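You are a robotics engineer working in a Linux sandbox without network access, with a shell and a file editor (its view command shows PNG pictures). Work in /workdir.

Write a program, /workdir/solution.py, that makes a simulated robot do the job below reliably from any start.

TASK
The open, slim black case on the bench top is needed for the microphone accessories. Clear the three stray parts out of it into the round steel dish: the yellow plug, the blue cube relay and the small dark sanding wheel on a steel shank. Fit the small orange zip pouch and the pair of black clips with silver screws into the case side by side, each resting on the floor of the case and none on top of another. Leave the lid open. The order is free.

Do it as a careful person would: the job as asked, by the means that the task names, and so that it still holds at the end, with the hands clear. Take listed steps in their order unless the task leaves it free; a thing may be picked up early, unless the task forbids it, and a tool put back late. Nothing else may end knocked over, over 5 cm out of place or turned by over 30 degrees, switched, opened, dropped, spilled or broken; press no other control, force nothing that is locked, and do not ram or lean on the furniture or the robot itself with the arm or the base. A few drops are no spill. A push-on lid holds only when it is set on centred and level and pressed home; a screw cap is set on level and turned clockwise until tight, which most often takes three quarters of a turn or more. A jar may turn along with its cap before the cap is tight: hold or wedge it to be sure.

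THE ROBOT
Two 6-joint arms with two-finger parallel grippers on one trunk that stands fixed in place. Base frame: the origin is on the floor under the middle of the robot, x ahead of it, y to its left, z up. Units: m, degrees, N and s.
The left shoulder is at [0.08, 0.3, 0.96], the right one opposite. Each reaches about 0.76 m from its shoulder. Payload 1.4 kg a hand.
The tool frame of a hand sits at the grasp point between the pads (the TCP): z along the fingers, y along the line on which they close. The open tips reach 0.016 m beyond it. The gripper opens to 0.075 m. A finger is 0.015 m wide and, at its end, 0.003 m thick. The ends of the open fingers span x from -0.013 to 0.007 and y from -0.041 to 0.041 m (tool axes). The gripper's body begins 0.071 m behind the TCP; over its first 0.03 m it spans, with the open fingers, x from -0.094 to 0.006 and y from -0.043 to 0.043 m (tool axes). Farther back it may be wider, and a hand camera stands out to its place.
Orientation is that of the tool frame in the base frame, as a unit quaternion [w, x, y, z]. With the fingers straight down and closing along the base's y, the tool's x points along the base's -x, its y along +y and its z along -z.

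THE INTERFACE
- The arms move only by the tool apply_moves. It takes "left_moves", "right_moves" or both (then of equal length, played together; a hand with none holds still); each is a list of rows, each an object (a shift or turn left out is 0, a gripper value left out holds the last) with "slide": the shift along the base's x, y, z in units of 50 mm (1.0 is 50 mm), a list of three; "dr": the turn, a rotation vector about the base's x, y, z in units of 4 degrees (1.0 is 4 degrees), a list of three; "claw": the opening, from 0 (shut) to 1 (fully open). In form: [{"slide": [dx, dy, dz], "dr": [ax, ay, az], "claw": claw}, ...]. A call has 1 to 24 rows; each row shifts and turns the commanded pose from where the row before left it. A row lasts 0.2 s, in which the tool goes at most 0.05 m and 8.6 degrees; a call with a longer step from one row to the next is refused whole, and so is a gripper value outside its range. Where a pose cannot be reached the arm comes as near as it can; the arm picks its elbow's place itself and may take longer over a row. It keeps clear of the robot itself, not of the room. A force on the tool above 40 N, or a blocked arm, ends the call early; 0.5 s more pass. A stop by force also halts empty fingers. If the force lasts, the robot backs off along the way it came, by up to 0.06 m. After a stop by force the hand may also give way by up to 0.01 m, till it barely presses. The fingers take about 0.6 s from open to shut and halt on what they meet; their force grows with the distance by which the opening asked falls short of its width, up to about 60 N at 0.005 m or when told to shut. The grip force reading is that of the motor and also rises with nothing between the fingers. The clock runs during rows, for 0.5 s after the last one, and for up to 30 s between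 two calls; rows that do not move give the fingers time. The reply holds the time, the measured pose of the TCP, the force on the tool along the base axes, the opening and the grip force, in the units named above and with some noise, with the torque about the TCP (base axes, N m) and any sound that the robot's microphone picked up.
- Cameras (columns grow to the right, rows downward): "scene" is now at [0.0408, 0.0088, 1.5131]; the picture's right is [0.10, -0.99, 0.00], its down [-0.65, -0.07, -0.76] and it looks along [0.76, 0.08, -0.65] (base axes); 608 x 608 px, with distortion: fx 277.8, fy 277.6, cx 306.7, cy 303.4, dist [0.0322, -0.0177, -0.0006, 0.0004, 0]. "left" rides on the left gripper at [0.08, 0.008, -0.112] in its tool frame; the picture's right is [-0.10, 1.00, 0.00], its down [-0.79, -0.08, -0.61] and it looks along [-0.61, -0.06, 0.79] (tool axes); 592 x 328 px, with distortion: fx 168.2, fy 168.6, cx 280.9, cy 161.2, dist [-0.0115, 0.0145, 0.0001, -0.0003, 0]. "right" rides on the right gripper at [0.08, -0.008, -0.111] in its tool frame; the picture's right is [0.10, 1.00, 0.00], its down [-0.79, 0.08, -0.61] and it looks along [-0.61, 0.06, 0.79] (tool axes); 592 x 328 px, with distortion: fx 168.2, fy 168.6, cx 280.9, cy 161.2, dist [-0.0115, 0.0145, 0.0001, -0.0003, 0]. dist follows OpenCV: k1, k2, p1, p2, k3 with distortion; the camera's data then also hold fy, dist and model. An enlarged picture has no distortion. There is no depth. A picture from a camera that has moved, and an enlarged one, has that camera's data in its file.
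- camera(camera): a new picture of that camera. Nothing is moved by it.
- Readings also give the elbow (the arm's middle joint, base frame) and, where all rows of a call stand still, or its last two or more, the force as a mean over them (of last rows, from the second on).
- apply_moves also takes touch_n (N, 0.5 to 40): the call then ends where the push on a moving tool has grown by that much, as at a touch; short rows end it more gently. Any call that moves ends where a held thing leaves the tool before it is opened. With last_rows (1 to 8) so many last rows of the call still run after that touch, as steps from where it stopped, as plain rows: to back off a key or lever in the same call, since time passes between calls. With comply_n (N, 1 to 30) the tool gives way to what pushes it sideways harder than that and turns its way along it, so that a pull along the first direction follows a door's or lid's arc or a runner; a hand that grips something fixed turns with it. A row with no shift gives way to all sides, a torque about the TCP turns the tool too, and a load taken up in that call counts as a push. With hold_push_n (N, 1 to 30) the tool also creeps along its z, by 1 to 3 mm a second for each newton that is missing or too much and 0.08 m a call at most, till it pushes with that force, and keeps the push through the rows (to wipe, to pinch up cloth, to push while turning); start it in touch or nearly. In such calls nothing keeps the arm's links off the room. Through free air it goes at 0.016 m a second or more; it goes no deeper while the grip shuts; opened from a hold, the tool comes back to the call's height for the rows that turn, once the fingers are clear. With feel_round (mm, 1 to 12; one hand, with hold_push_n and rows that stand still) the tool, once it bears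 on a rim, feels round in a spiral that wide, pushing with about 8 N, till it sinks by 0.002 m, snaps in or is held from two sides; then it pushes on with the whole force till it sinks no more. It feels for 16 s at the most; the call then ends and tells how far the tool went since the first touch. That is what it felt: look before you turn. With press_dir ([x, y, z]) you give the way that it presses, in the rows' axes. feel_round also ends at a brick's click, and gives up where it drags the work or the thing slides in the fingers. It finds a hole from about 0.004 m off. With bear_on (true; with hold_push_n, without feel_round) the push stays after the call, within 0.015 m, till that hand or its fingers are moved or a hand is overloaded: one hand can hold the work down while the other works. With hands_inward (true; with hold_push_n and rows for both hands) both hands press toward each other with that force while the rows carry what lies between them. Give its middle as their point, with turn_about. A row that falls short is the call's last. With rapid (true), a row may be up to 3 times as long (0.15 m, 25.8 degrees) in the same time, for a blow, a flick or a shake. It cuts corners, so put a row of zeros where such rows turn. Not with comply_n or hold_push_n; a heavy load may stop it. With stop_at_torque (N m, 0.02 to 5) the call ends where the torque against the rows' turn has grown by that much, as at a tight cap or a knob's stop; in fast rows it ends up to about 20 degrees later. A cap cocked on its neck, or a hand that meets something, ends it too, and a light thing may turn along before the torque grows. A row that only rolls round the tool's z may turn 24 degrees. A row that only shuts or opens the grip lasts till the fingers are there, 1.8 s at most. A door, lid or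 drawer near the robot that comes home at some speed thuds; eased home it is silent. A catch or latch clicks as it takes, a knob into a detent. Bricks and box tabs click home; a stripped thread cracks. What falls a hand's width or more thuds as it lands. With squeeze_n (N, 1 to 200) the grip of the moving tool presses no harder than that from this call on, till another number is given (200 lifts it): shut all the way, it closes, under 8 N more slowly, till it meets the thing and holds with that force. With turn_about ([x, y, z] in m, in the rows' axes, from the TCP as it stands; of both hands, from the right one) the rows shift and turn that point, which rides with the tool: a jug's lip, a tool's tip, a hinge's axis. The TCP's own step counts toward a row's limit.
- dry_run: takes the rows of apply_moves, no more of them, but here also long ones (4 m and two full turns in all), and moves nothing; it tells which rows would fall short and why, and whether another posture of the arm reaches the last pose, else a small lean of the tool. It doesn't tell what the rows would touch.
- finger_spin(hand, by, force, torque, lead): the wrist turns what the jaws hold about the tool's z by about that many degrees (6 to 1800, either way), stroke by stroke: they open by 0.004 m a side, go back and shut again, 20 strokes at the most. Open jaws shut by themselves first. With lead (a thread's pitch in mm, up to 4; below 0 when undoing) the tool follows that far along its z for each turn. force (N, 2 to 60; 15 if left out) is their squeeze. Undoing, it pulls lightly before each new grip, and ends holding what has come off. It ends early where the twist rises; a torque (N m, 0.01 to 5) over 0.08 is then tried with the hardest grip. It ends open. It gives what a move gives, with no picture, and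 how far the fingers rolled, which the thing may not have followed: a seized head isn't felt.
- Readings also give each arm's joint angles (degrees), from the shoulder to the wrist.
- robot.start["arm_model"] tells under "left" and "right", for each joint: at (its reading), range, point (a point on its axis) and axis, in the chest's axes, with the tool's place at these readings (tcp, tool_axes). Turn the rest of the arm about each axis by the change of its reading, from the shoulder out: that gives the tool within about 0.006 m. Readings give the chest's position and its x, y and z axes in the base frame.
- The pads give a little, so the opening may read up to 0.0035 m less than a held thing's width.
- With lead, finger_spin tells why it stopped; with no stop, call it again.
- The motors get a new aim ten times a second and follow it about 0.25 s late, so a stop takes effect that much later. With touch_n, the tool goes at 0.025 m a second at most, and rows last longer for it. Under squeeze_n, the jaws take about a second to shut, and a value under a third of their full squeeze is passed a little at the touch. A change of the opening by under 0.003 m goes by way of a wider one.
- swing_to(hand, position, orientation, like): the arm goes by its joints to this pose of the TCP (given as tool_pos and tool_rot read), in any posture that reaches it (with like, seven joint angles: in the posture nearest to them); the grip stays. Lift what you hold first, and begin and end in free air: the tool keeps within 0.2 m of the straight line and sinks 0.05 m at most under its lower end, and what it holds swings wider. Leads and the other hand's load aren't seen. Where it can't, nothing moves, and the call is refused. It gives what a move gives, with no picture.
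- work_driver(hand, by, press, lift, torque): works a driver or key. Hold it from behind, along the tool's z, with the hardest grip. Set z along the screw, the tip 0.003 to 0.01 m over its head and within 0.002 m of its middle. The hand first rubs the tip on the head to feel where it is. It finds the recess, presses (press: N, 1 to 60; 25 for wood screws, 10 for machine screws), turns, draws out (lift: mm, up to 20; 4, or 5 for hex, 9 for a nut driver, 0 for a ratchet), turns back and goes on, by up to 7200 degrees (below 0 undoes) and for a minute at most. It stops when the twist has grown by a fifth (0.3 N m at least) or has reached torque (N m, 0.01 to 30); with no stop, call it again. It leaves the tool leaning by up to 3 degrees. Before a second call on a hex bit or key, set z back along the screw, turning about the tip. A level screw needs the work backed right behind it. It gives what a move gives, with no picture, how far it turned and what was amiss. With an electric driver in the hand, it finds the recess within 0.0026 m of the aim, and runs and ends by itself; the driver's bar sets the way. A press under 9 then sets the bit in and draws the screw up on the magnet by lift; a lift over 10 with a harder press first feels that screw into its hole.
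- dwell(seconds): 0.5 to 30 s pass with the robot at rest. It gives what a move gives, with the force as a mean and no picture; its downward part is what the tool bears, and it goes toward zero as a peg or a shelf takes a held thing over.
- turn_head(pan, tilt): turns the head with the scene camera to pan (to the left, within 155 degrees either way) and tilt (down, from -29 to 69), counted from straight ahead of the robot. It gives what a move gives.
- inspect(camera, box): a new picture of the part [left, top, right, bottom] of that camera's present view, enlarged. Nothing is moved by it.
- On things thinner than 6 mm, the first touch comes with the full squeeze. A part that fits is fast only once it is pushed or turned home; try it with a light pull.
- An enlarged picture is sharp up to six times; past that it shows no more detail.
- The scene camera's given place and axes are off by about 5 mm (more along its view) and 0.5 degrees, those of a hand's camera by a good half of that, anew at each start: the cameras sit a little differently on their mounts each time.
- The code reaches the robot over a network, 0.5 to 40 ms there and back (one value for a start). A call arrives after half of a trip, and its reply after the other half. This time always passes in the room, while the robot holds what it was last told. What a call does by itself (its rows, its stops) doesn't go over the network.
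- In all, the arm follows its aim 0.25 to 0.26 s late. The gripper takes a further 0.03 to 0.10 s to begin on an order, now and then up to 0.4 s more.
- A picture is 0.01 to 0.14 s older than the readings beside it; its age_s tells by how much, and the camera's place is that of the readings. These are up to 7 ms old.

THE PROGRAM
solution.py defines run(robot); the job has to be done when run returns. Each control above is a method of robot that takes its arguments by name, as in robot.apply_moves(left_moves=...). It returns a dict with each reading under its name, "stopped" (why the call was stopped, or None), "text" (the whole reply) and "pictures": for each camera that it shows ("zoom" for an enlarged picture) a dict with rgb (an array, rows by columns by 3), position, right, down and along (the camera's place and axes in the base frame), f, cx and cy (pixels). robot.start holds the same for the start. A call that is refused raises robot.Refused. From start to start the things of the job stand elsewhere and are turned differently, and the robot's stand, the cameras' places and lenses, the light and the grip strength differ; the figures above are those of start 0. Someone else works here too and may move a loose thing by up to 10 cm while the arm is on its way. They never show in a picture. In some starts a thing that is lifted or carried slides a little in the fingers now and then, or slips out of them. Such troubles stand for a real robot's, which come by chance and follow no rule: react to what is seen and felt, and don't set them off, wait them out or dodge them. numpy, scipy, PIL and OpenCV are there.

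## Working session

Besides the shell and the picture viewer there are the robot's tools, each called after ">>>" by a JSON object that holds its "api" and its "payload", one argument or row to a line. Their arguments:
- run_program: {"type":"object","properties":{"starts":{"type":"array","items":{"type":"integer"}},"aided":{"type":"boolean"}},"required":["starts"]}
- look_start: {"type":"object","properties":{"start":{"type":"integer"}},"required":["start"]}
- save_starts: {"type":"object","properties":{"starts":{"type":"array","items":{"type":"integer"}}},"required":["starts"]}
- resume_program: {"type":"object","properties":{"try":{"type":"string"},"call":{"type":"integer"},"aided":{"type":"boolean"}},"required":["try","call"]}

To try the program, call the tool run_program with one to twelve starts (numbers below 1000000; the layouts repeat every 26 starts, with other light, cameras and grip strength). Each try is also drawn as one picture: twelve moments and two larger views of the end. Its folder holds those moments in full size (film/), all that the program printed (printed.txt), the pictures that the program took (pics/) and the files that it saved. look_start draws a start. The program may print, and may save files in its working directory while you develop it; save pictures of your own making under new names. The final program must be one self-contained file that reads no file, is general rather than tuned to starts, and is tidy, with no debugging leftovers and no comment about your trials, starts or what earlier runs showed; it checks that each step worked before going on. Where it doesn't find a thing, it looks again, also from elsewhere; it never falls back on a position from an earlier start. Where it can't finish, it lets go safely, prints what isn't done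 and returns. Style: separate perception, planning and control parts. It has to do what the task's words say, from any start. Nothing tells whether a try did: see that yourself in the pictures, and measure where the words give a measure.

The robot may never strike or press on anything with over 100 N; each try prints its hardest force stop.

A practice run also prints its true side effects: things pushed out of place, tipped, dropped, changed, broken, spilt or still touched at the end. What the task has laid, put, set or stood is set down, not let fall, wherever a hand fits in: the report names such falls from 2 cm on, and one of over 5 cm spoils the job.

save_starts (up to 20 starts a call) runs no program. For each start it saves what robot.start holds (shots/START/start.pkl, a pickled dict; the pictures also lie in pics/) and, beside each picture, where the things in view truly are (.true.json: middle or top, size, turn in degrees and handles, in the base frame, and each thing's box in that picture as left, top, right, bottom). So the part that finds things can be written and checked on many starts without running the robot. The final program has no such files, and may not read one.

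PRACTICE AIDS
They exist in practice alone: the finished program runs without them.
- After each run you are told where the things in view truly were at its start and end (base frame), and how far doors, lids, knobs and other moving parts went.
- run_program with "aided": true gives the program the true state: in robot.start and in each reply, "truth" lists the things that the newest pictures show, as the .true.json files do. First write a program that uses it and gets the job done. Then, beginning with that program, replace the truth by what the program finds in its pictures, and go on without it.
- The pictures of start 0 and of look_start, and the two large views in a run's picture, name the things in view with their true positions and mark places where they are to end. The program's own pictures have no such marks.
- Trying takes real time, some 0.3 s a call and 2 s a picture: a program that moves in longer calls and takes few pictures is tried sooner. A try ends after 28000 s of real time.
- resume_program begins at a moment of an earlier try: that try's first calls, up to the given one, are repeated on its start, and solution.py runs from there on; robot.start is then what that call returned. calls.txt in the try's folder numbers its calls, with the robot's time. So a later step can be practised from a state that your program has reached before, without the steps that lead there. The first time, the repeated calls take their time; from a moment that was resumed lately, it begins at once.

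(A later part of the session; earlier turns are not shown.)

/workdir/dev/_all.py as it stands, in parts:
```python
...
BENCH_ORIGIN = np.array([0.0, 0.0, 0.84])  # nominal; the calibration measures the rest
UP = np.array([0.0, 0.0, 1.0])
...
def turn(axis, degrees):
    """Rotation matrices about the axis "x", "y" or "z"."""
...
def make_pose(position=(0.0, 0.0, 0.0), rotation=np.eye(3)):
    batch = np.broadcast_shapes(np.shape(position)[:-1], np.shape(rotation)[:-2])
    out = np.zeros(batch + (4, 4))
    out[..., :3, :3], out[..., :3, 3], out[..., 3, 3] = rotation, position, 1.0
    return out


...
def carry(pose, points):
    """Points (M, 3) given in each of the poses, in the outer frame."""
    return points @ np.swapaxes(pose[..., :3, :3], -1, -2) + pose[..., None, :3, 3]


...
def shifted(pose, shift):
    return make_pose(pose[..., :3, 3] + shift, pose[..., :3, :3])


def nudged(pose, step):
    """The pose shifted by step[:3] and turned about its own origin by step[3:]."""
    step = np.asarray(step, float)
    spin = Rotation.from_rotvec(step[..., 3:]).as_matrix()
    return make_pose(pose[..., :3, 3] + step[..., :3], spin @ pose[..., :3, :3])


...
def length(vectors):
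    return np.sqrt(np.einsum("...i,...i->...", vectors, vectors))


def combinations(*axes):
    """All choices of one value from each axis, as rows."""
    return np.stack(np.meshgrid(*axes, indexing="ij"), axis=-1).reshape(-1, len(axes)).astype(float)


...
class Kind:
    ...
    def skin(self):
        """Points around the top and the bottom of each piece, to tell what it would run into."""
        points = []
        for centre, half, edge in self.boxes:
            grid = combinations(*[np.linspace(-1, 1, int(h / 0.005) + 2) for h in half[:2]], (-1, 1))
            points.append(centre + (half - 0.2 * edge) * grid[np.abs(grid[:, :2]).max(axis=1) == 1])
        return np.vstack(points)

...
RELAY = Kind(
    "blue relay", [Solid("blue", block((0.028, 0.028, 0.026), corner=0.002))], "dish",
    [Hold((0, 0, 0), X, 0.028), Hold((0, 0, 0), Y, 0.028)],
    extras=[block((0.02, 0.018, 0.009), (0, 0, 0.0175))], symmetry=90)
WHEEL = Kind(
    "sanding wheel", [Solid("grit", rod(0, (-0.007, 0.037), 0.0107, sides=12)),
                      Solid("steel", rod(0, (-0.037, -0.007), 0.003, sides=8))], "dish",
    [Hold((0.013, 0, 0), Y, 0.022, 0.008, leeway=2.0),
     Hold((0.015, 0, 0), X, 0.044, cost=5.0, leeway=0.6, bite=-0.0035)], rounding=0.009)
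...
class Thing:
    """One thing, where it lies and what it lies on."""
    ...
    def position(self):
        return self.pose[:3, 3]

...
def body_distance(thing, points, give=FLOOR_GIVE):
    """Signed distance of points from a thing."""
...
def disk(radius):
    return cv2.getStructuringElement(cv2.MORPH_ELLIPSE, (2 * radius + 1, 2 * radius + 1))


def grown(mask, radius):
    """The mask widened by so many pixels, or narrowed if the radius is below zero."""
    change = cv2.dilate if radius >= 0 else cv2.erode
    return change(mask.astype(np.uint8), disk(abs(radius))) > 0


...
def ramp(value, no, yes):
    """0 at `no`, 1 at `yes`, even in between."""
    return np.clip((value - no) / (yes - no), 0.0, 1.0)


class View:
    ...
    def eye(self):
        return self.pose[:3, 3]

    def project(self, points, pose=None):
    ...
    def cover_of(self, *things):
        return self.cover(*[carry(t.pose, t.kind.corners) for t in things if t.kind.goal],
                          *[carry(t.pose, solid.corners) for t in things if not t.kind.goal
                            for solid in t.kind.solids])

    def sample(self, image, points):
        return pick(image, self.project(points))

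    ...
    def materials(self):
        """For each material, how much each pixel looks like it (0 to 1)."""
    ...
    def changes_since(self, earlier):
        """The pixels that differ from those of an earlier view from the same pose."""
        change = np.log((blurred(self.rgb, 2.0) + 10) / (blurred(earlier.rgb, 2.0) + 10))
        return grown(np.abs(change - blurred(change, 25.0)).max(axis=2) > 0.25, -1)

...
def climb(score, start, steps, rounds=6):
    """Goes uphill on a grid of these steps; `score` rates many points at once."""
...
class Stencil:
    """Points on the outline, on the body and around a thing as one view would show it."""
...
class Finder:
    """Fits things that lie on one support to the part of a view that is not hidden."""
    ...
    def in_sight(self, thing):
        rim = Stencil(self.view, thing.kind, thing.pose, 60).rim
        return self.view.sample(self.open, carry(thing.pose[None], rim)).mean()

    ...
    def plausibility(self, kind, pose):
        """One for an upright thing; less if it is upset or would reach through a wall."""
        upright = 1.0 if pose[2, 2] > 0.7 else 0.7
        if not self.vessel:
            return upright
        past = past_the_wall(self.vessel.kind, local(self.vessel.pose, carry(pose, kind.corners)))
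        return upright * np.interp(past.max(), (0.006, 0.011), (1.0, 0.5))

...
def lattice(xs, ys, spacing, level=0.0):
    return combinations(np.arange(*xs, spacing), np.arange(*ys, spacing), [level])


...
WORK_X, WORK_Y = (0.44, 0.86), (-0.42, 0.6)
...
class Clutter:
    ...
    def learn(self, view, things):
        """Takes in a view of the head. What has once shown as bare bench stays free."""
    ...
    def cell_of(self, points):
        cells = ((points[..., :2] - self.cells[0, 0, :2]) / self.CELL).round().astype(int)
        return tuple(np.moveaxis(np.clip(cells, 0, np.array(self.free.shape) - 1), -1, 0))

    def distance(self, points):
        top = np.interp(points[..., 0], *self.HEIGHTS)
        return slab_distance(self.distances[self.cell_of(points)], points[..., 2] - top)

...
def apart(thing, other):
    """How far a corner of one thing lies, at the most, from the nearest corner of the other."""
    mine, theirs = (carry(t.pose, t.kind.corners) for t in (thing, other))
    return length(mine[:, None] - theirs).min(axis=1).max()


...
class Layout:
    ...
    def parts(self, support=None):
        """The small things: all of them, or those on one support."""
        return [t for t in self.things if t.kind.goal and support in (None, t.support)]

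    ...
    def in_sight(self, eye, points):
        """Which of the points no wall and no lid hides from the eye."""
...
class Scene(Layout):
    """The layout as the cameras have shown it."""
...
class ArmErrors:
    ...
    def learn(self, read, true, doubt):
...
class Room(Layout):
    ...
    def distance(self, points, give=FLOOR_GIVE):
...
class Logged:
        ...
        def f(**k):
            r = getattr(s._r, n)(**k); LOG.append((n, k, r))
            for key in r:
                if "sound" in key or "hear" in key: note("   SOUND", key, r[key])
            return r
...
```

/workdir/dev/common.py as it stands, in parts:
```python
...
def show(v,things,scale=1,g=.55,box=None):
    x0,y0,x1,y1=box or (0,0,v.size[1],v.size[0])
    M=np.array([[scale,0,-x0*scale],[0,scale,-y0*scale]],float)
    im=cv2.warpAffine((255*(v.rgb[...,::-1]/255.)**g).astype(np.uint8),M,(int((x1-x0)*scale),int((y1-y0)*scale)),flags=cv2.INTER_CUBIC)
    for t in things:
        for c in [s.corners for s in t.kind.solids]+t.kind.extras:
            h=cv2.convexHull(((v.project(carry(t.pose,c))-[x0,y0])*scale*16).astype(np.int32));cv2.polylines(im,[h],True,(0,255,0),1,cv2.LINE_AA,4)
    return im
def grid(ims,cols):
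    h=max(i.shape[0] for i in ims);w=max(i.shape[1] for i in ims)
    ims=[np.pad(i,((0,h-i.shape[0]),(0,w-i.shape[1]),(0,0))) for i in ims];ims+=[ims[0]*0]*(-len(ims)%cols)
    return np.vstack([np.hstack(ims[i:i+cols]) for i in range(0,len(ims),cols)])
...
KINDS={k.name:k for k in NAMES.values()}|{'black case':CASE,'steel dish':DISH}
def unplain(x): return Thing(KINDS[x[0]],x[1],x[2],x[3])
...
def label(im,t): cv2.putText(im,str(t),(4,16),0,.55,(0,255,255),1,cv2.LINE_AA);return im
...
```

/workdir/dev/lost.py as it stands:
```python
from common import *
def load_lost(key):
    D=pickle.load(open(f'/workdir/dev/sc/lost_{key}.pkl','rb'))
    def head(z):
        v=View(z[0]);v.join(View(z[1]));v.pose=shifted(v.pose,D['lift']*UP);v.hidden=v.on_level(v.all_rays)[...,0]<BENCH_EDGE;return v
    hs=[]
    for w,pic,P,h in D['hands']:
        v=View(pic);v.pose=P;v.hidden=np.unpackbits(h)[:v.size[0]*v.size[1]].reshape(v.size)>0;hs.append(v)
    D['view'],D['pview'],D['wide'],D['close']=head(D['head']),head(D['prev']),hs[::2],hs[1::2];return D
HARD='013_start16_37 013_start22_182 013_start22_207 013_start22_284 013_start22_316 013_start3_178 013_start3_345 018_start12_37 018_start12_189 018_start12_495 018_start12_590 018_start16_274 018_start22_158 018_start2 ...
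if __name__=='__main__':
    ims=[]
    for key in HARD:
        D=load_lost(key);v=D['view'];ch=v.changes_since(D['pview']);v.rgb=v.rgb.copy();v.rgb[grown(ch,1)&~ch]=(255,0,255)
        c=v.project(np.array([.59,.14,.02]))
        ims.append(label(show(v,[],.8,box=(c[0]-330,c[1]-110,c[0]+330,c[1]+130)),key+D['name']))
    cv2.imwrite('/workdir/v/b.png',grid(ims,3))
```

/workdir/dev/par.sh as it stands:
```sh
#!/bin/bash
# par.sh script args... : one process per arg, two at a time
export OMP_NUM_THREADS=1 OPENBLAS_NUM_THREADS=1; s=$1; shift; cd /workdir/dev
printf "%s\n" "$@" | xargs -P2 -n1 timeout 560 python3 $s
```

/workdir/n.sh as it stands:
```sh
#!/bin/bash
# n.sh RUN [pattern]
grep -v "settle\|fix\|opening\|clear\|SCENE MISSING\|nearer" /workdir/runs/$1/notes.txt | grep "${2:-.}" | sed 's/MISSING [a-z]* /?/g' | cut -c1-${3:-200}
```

```bash
cd /workdir && grep -h "FALLEN" runs/018_start*/notes.txt | cut -c1-140 | head -50; ./n.sh 018_start3 "DROP\|PLAN\|FALLEN\|SETBACK" 170
```

```text
[207] FALLEN sanding wheel 0.15 [458.6 158.4  20. ] [ 0.1 -0.8  0.6]
[257] FALLEN sanding wheel 0.23 [458.1 159.2  22. ] [-0.1 -0.6  0.8]
[510] FALLEN orange pouch 0.36 [565.1 234.   48. ] [ 0.2 -0.2  1. ]
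[578] FALLEN sanding wheel 0.09 [463.2 161.2  14. ] [-0.1 -0.9  0.3]
[607] FALLEN sanding wheel 0.15 [455.7 154.3  10. ] [0.1 0.3 1. ]
[710] FALLEN sanding wheel 0.2 [457.6 205.5  20. ] [ 0.3 -0.7  0.6]
[289] FALLEN black clip 0.06 [438.5  89.5  20. ] [0.3 0.9 0.2]
[308] FALLEN black clip 0.01 [443.1  74.3  22. ] [ 0.3 -0.3 -0.9]
[338] FALLEN black clip 0.01 [445.6  86.6  16. ] [-0.3  0.1 -0.9]
[137] FALLEN orange pouch 0.34 [579.4 253.3  32. ] [-0.1 -0.1  1. ]
[190] FALLEN black clip 0.08 [439.8 157.5  24. ] [0.3 0.4 0.9]
[21] PLAN relay>dish(555,-5) l 1.3+0.4 [b0 t40 w28|b-1 t41]
[27] SETBACK the blue relay has moved
[30] PLAN relay>dish(552,-5) l 0.7+0.8 [b0 t40 w28|b3 t42]
[43] DROP blue relay [571.9  37.5  29. ]
[49] PLAN  plug>dish(540,-23) l 1.5+0.3 [b0 t30 w44|b2 t32]
[62] DROP yellow plug [557.1  56.4  29. ]
[68] PLAN wheel>dish(504,25) l 4.8+4.3 [b-20 t20 w22|b12 t12]
[80] DROP sanding wheel [531.5 137.8  29. ]
[85] PLAN wheel>dish(531,31) l 0.4+2.4 [b-5 t21 w22|b1 t21]
[109] PLAN pouch>case(651,195) l 0.8+2.2 [b0 t40 w40|b11 t43]
[122] DROP orange pouch [591.6 250.6  29. ]
[137] FALLEN orange pouch 0.34 [579.4 253.3  32. ] [-0.1 -0.1  1. ]
[137] PLAN pouch>case(654,306) l 1.8+3.0 [b8 t13 w40|b-23 t23]
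[142] SETBACK the orange pouch has moved
[145] PLAN  clip>case(646,165) l 0.6+0.6 [b0 t35 w26|b-0 t34]
[158] DROP black clip [580.2 201.4  29. ]
[163] PLAN  clip>case(674,338) l 0.6+0.7 [b0 t35 w26|b-0 t38]
[176] DROP black clip [608.4 275.   29. ]
[190] FALLEN black clip 0.08 [439.8 157.5  24. ] [0.3 0.4 0.9]
[190] PLAN  clip>case(662,330) l 3.0+1.0 [b-5 t30 w26|b3 t35]
[244] PLAN relay>dish(519,-35) r 0.3+1.9 [b0 t20 w28|b-2 t19]
[272] PLAN  plug>dish(552,-2) l 2.3+0.4 [b5 t35 w26|b4 t37]
```

```bash
cd /workdir/dev && cat > l2.py <<'EOF'
from lost import *
def scene_of(D):
    kind=KINDS[D['name']];B=[unplain(x) for x in D['before']];A=[unplain(x) for x in D['after']]
    gone=[b for b in B if b.kind is kind and not any(a.kind is kind and apart(a,b)<.012 for a in A)]
    A=[a for a in A if a.kind is not kind or any(b.kind is kind and apart(a,b)<.012 for b in B)]
    S=Scene(A);S.overview=D['view'];S.all_known=(D['pview'],D['pview'].cover_of(*gone));S.clutter.learn(D['pview'],B)
    return S,kind
def relief(S):
    cells=S.clutter.cells;top=np.zeros(cells.shape[:2])
    for t in S.things:
        near=length(cells-t.position*[1,1,0])<length(t.kind.corners).max()
        for h in np.arange(.002,.066,.002):
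            top[near]=np.maximum(top[near],h*(body_distance(t,cells[near]+h*UP,0.)<.0005))
    return top
def fit_freely(S,top,finders,thing,spread=.004):
    kind,pose=thing.kind,thing.pose
    def score(steps):
        poses=nudged(pose,steps);sk=carry(poses,kind.skin);gap=(sk[...,2]-top[S.clutter.cell_of(sk)]).min(1)
        return np.mean([f.score(st,poses,.7*spread) for f,st in zip(finders,sts)],0)*ramp(np.abs(gap),.04,.002)
    while spread>.0005:
        sts=[Stencil(f.view,kind,pose,90) for f in finders]
        step,sc=climb(score,np.zeros(6),spread/np.repeat([1,kind.radius],3)*[1,1,1,1.5,1.5,1],3)
        pose,spread=nudged(pose,step),.65*spread
    return replace(thing,pose=pose,score=sc)
def fallen(S,kind,views,N=600):
    v,(e,cov)=S.overview,S.all_known
    ch=grown((v.changes_since(e)|cov)&~v.hidden,8)
    top=relief(S);low=cv2.erode(top,disk(2))
    spots=lattice(WORK_X,WORK_Y,.004)
    spots=spots[np.max([v.sample(ch,spots+h*UP) for h in(.01,.03,.05)],0)>.5]
    spots=spots[S.clutter.distance(spots)>0]
    F=[Finder(w,'rim',w.hidden|grown(w.cover_of(*S.parts()),3),None) for w in views]
    G=[]
    patches=np.unique((spots/.2).round(),axis=0,return_inverse=True)[1].ravel()
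    for R in Rotation.random(N,random_state=0).as_matrix():
        sk=spots[:,None]+kind.skin[::2]@R.T
        P=spots+np.outer((low[S.clutter.cell_of(sk)]-sk[...,2]).max(1),UP)
        P=P[(v.sample(ch,P)>.5)&(P[:,2]<.075)]
        if not len(P): continue
        poses=make_pose(P,R);st=Stencil(v,kind,make_pose(P.mean(0),R),48)
        sc=F[0].score(st,poses,.003);G.append(Thing(kind,poses[sc.argmax()],'rim',sc.max()))
    G.sort(key=lambda g:-g.score)
    fits=[]
    for g in G[:12]:
        fs=[f for f in F if f is F[0] or f.in_sight(g)>.7 and S.in_sight(f.view.eye,carry(g.pose,kind.skin)+.004*UP).mean()>.6]
        fits.append(fit_freely(S,low,fs,g));fits[-1].moves=len(fs)
    return sorted(fits,key=lambda f:-f.score),len(spots)
if __name__=='__main__':
  ims=[]
  for key in HARD[int(sys.argv[1])::2]:
    D=load_lost(key);v=D['view'];S,kind=scene_of(D);t=time.time()
    fits,n=fallen(S,kind,[v]);f=fits[0]
    T=min(D['truth'],key=lambda t:length(np.array(t[0])-BENCH_ORIGIN-f.position),default=None)
    other=[x.score for x in fits if length(x.position-f.position)>.025][:1]
    print(key,kind.name,n,f'{time.time()-t:.0f}s {f.score:.2f}',np.round(other,2),'tilt',round(np.degrees(np.arccos(f.pose[2,2]))),T and (T[2],((f.position+BENCH_ORIGIN-T[0])*1e3).round()),flush=True)
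    c=v.project(f.position);ims.append(label(show(v,[f],1.5,box=(c[0]-100,c[1]-70,c[0]+100,c[1]+70)),f'{key[9:]} {f.score:.2f}'))
  cv2.imwrite(f'/workdir/v/l{sys.argv[1]}.png',grid(ims,3))
EOF
time ./par.sh l2.py 0 1; python3 -c "
import cv2,numpy as np
a,b=[cv2.imread(f'/workdir/v/l{i}.png') for i in(0,1)];h=min(a.shape[0],b.shape[0]);cv2.imwrite('/workdir/v/a.png',np.hstack([a[:h],b[:h]]))"
```

```text
013_start16_37 blue relay 1335 5s 0.49 [] tilt 97 (90, array([ 13.,   2., -10.]))
013_start22_182 orange pouch 2163 8s 0.80 [0.68] tilt 14 (0, array([-5.,  2., -0.]))
013_start22_207 black clip 1995 8s 0.49 [0.3] tilt 142 (176, array([-1.,  6.,  4.]))
013_start22_284 black clip 1011 5s 0.50 [0.43] tilt 147 (90, array([-38.,  -8.,  20.]))
013_start3_178 orange pouch 1677 7s 0.67 [0.64] tilt 157 (30, array([ 9.,  3., -3.]))
013_start22_316 black clip 3937 14s 0.54 [0.4] tilt 134 (100, array([-44.,  93.,   8.]))
018_start12_37 blue relay 1518 6s 0.20 [0.18] tilt 136 (46, array([-170.,   58.,   -0.]))
013_start3_345 black clip 775 5s 0.43 [] tilt 156 (90, array([ 3., -1.,  0.]))
018_start12_495 orange pouch 1899 7s 0.63 [0.39] tilt 56 (24, array([ 3., -2., -4.]))
018_start12_189 sanding wheel 756 4s 0.28 [0.21] tilt 40 (90, array([ 36.,   9., -15.]))
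018_start16_274 black clip 1185 6s 0.49 [0.49] tilt 145 (176, array([-57., -11.,  20.]))
018_start12_590 black clip 1101 7s 0.55 [] tilt 140 (90, array([-4., -6., 12.]))
018_start22_225 black clip 907 6s 0.46 [0.28] tilt 102 (90, array([-2.,  1.,  0.]))
018_start22_158 orange pouch 1988 8s 0.82 [] tilt 139 (41, array([ 2.,  5., -7.]))
018_start3_122 orange pouch 1899 7s 0.66 [] tilt 52 (28, array([-1., -2.,  6.]))
018_start22_290 black clip 2297 10s 0.52 [0.37] tilt 158 (176, array([-3.,  2.,  7.]))
013_start16_219 orange pouch 2015 8s 0.88 [] tilt 3 (90, array([-1., -1.,  4.]))
018_start3_176 black clip 1528 8s 0.44 [0.4] tilt 47 (17, array([-25.,  -4.,  10.]))
real	1m11.642s
user	2m12.684s
sys	0m1.061s
```

View /workdir/v/a.png

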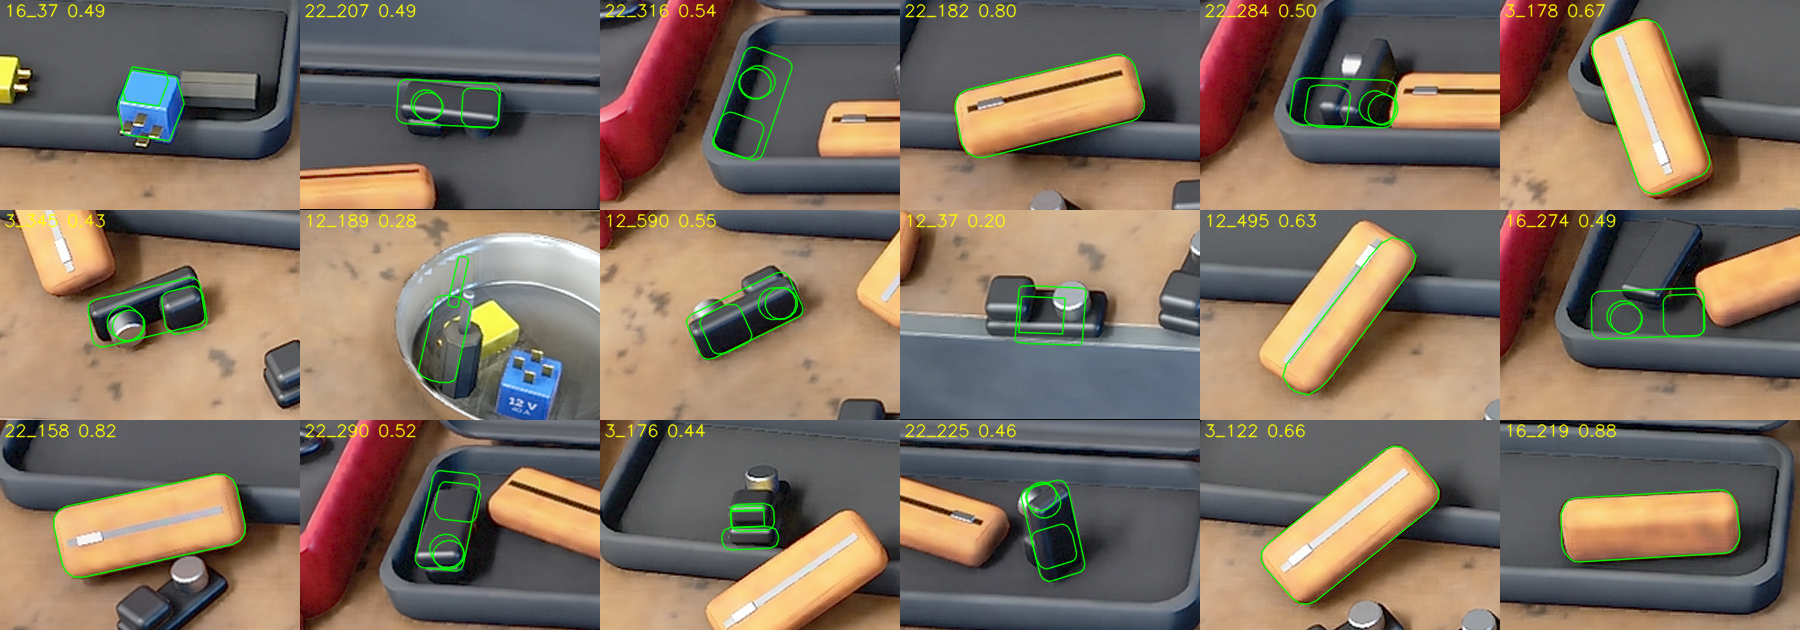

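```bash
cd /workdir/dev && cat > l3.py <<'EOF'
from l2 import *
import l2
def fallen(S,kind,views,N=1500):
    v,(e,cov)=S.overview,S.all_known
    ch=grown((v.changes_since(e)|cov)&~v.hidden,8)
    top=relief(S);low=cv2.erode(top,disk(2))
    spots=lattice(WORK_X,WORK_Y,.005)
    spots=spots[np.max([v.sample(ch,spots+h*UP) for h in(.01,.03,.05)],0)>.5]
    spots=spots[S.clutter.distance(spots)>0]
    F=[Finder(w,'rim',w.hidden|grown(w.cover_of(*S.parts()),3),None) for w in views]
    for f in F: f.materials['black']=np.maximum(f.materials['black'],.8*f.materials['case'])
    mid=spots+np.outer(low[S.clutter.cell_of(spots)]+.015,UP)
    sees=np.array([(f.view.sample(grown(~f.view.hidden,-5),mid)>.5)&S.in_sight(f.view.eye,mid+.005*UP) for f in F]);sees[0]=True
    G=[]
    for R in Rotation.random(N,random_state=0).as_matrix():
        sk=spots[:,None]+kind.skin[::2]@R.T
        P=spots+np.outer((low[S.clutter.cell_of(sk)]-sk[...,2]).max(1),UP)
        ok=np.flatnonzero((v.sample(ch,P)>.5)&(P[:,2]<.075))
        if not len(ok): continue
        poses=make_pose(P[ok],R);st=Stencil(v,kind,make_pose(P[ok].mean(0),R),48)
        sc=F[0].score(st,poses,.003)*v.sample(ch,carry(poses,st.rim[::3])).mean(1)
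        G.append((Thing(kind,poses[sc.argmax()],'rim',sc.max()),[f for f,s in zip(F,sees[:,ok[sc.argmax()]]) if s]))
    G.sort(key=lambda g:-g[0].score);G=G[:300]
    for g,fs in G:
        jit=shifted(g.pose,np.outer([-.008,-.004,0,.004,.008],(v.eye-g.position)/length(v.eye-g.position)))
        g.score=np.mean([g.score+0*jit[:,0,0]]+[f.score(Stencil(f.view,kind,g.pose,48),jit,.003) for f in fs[1:]],0).max()
    G.sort(key=lambda g:-g[0].score)
    fits=[]
    for g,fs in G[:12]:
        f=fit_freely(S,low,fs,g);f.moves=len(fs);f.score*=v.sample(ch,carry(f.pose,kind.skin)).mean();fits.append(f)
    return sorted(fits,key=lambda f:-f.score),len(spots)
if __name__=='__main__':
  ims=[]
  for key in HARD[int(sys.argv[1])::2]:
    D=load_lost(key);v=D['view'];S,kind=scene_of(D);t=time.time()
    fits,n=fallen(S,kind,[v]+D['wide']);f=fits[0]
    T=min(D['truth'],key=lambda t:length(np.array(t[0])-BENCH_ORIGIN-f.position),default=None)
    other=[x.score for x in fits if length(x.position-f.position)>.025][:1]
    print(key,kind.name,n,f.moves,f'{time.time()-t:.0f}s {f.score:.2f}',np.round(other,2),'tilt',round(np.degrees(np.arccos(f.pose[2,2]))),T and (T[2],((f.position+BENCH_ORIGIN-T[0])*1e3).round()),flush=True)
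    row=[]
    for w in ([v]+D['wide']+[v]*3)[:4]:
        c=w.project(f.position);r=.06*w.focal[0]/length(w.eye-f.position);row.append(cv2.resize(show(w,[f],110/r,box=(c[0]-r,c[1]-.7*r,c[0]+r,c[1]+.7*r)),(220,154)))
    ims.append(label(np.hstack(row),f'{key[9:]} {f.score:.2f}'))
  cv2.imwrite(f'/workdir/v/l{sys.argv[1]}.png',grid(ims,1))
EOF
cat > join.py <<'EOF'
import cv2,numpy as np
a,b=[cv2.imread(f'/workdir/v/l{i}.png') for i in(0,1)];h=min(a.shape[0],b.shape[0]);cv2.imwrite('/workdir/v/a.png',np.hstack([a[:h],b[:h]]))
EOF
time ./par.sh l3.py 0 1; python3 join.py
```

```text
013_start16_37 blue relay 852 1 9s 0.49 [] tilt 26 (90, array([ 1., -1.,  2.]))
013_start22_182 orange pouch 1382 3 15s 0.83 [] tilt 4 (0, array([-5.,  2.,  1.]))
013_start22_207 black clip 1273 3 17s 0.37 [] tilt 150 (176, array([-1.,  6.,  2.]))
013_start22_284 black clip 650 3 12s 0.31 [0.26] tilt 20 (90, array([-12.,   6.,   6.]))
013_start3_178 orange pouch 1069 1 15s 0.67 [] tilt 155 (30, array([13.,  5., -8.]))
013_start22_316 black clip 2520 2 24s 0.33 [0.3] tilt 93 (100, array([ 1., -2., -5.]))
018_start12_37 blue relay 967 2 10s 0.40 [] tilt 76 (46, array([1., 7., 0.]))
013_start3_345 black clip 502 2 11s 0.27 [0.03] tilt 155 (90, array([ 7.,  3., -5.]))
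018_start12_495 orange pouch 1218 2 14s 0.65 [] tilt 42 (24, array([6., 4., 1.]))
018_start12_189 sanding wheel 485 2 8s 0.24 [0.2] tilt 94 (90, array([7., 8., 0.]))
018_start16_274 black clip 753 2 12s 0.40 [] tilt 163 (176, array([3., 3., 1.]))
018_start12_590 black clip 702 1 11s 0.56 [] tilt 148 (90, array([0., 1., 3.]))
018_start22_225 black clip 583 3 13s 0.21 [] tilt 80 (90, array([-4.,  2.,  2.]))
018_start22_158 orange pouch 1273 3 16s 0.62 [] tilt 45 (41, array([-5.,  2.,  1.]))
018_start3_122 orange pouch 1213 1 13s 0.65 [0.6] tilt 50 (28, array([-2., -2.,  6.]))
018_start22_290 black clip 1469 1 17s 0.53 [0.41] tilt 158 (176, array([-21.,   0.,  11.]))
013_start16_219 orange pouch 1294 1 13s 0.88 [] tilt 4 (90, array([-1., -1.,  4.]))
018_start3_176 black clip 979 3 15s 0.27 [] tilt 161 (17, array([ 2.,  1., -4.]))
real	2m12.574s
user	4m10.032s
sys	0m1.278s
```

View /workdir/v/a.png

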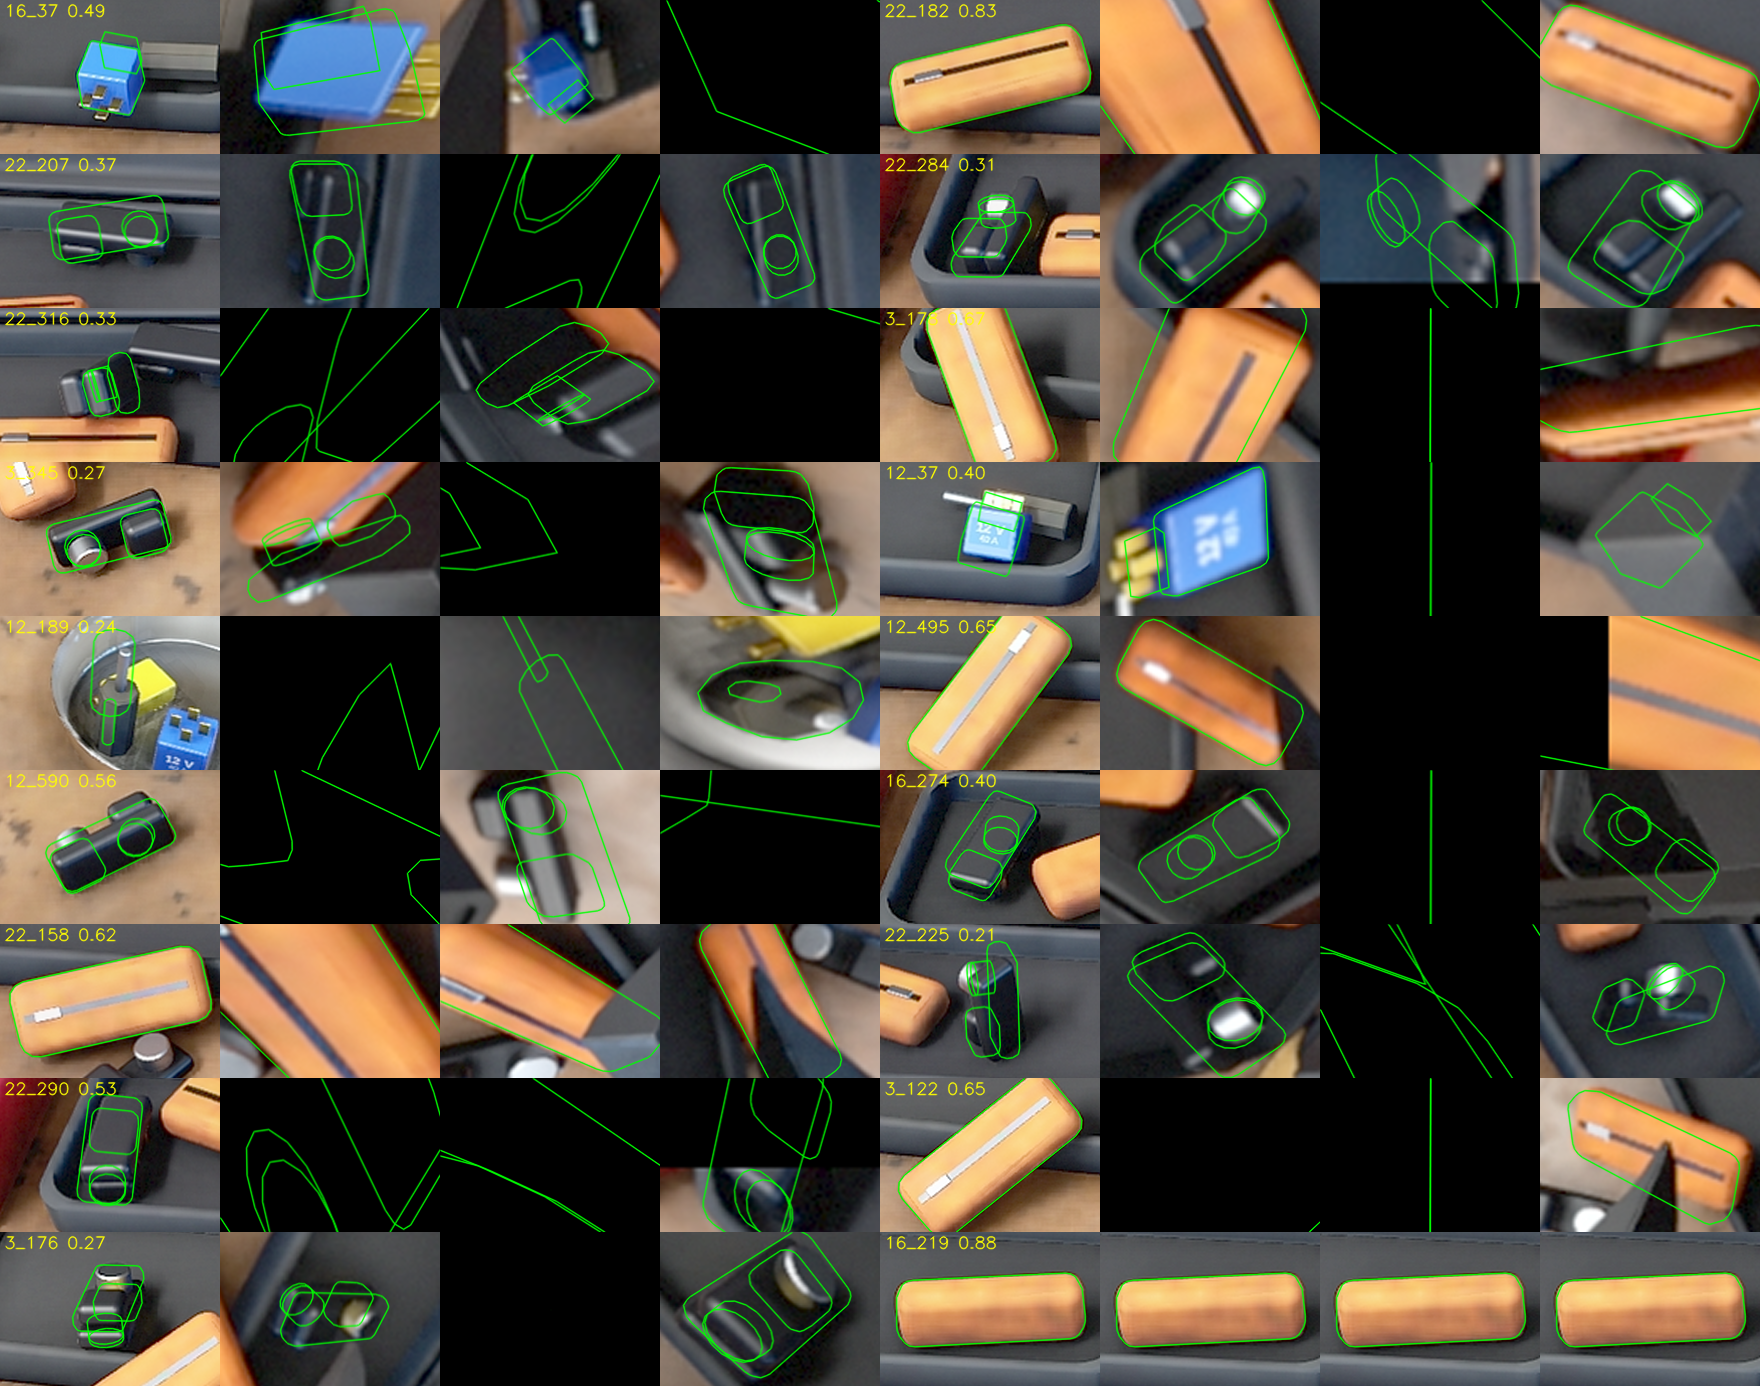

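```bash
cd /workdir && grep -c "slipped" runs/0{07,08,09,10,11,12,16}_*/notes.txt | grep -v ":0"; grep -l "has moved" runs/0{07,08,09,10,11,12,16}_*/notes.txt | wc -l; ls -d runs/0{07,08,09,10,11,12,16}_* | wc -l; cd dev && cat > l4.py <<'EOF'
from l2 import *
WHEEL.upsets=[turn('y',90)];RELAY.upsets=[turn('x',90),turn('x',-90),turn('y',90),turn('y',-90)]
LEANS=Rotation.from_rotvec(combinations(range(-45,46,15),range(-45,46,15),[0]),degrees=True)
LEANS=LEANS[LEANS.magnitude()<.84].as_matrix()
def fit_freely(S,top,finders,thing,spread=.003):
    kind,pose=thing.kind,thing.pose
    def score(steps):
        poses=nudged(pose,steps);sk=carry(poses,kind.skin);gap=(sk[...,2]-top[S.clutter.cell_of(sk)]).min(1)
        lean=length(poses[:,2,:3]-thing.pose[2,:3])
        return np.mean([f.score(st,poses,.7*spread) for f,st in zip(finders,sts)],0)*ramp(np.abs(gap),.05,.002)*ramp(lean,2,0)
    while spread>.0005:
        sts=[Stencil(f.view,kind,pose,90) for f in finders]
        step,sc=climb(score,np.zeros(6),spread/np.repeat([1,kind.radius],3),3)
        pose,spread=nudged(pose,step),.65*spread
    return replace(thing,pose=pose,score=sc)
def fallen(S,kind,views):
    v,(e,cov)=S.overview,S.all_known
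    ch=grown((v.changes_since(e)|cov)&~v.hidden,8).astype(np.float32)
    top=relief(S);low=top
    spots=lattice(WORK_X,WORK_Y,.004)
    spots=spots[np.max([v.sample(ch,spots+h*UP) for h in(.01,.03,.05)],0)>.5]
    spots=spots[S.clutter.distance(spots)>0]
    F=[Finder(w,'rim',w.hidden|grown(w.cover_of(*S.parts()),3),None) for w in views]
    for f in F: f.materials['black']=np.maximum(f.materials['black'],.8*f.materials['case'])
    G=[]
    for rest,yaw in itertools.product([np.eye(3)]+kind.upsets,range(0,kind.symmetry,12)):
        Rs=turn('z',yaw)@LEANS@rest
        sk=spots[:,None,None]+carry(make_pose(rotation=Rs),kind.skin)[:,::1]
        H=(low[S.clutter.cell_of(sk)]-sk[...,2]).max(-1)
        E=H/LEANS[:,2,2]**.3
        for R,h,ok in zip(Rs,H.T,(E<E.min(1,keepdims=True)+.001).T):
            if not ok.any(): continue
            P=(spots+np.outer(h,UP))[ok];poses=make_pose(P,R);st=Stencil(v,kind,make_pose(P.mean(0),R),48)
            sc=F[0].score(st,poses,.0025)*v.sample(ch,carry(poses,st.rim[::3])).mean(1)
            G.append(Thing(kind,poses[sc.argmax()],'rim',sc.max()))
    G.sort(key=lambda g:-g.score);G=G[:150];G2=[]
    for g in G:
        fs=F[:1]+[f for f in F[1:] if f.in_sight(g)>.7 and S.in_sight(f.view.eye,g.position[None]+.005*UP)[0]]
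        g.score=np.mean([g.score]+[f.score(Stencil(f.view,kind,g.pose,48),g.pose[None],.0025)[0] for f in fs[1:]])*F[0].plausibility(kind,g.pose)**.5;G2.append((g,fs))
    G2.sort(key=lambda g:-g[0].score)
    fits=[]
    for g,fs in G2[:12]:
        f=fit_freely(S,low,fs,g);f.moves=len(fs);f.score*=v.sample(ch,carry(f.pose,kind.skin)).mean()*F[0].plausibility(kind,f.pose)**.5;fits.append(f)
    return sorted(fits,key=lambda f:-f.score),len(spots)
exec(open('l3.py').read().split("if __name__=='__main__':")[1].replace('\n  ','\n'))
EOF
time ./par.sh l4.py 0 1; python3 join.py
```

```text
runs/010_start4/notes.txt:1
runs/016_start77/notes.txt:1
6
30
013_start16_37 blue relay 1335 2 8s 0.41 [0.32] tilt 4 (90, array([-0., -2.,  4.]))
013_start22_182 orange pouch 2163 3 12s 0.82 [] tilt 0 (0, array([-5.,  2.,  0.]))
013_start22_284 black clip 1011 3 28s 0.30 [0.2] tilt 20 (90, array([-12.,   6.,   6.]))
013_start3_178 orange pouch 1677 3 10s 0.55 [] tilt 32 (30, array([4., 0., 1.]))
013_start22_207 black clip 1995 3 47s 0.30 [0.16] tilt 146 (176, array([-5.,  7.,  6.]))
018_start12_37 blue relay 1518 2 9s 0.36 [] tilt 31 (46, array([4., 5., 1.]))
018_start12_495 orange pouch 1899 2 10s 0.64 [] tilt 21 (24, array([5., 3., 3.]))
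018_start16_274 black clip 1185 2 31s 0.28 [0.21] tilt 166 (20, array([ 3., -4.,  0.]))
018_start22_225 black clip 907 3 26s 0.15 [0.09] tilt 165 (90, array([  8.,   3., -20.]))
018_start3_122 orange pouch 1899 2 10s 0.64 [] tilt 33 (28, array([4., 1., 1.]))
013_start22_316 black clip 3937 2 85s 0.29 [0.28] tilt 135 (100, array([ -6., -21.,   1.]))
013_start16_219 orange pouch 2015 1 10s 0.86 [] tilt 2 (90, array([-0., -1.,  4.]))
013_start3_345 black clip 775 1 25s 0.35 [] tilt 150 (90, array([ 4., -1.,  1.]))
018_start12_189 sanding wheel 756 1 9s 0.30 [] tilt 31 (90, array([ 30.,   8., -10.]))
018_start12_590 black clip 1101 1 28s 0.42 [] tilt 89 (90, array([7., 5., 3.]))
018_start22_158 orange pouch 1988 1 9s 0.77 [0.31] tilt 45 (41, array([-2.,  3., -2.]))
018_start22_290 black clip 2297 1 51s 0.42 [0.21] tilt 159 (176, array([-4.,  4.,  6.]))
018_start3_176 black clip 1528 1 35s 0.38 [0.22] tilt 36 (17, array([-20., -12.,   3.]))
real	5m0.421s
user	6m33.917s
sys	0m49.374s
```

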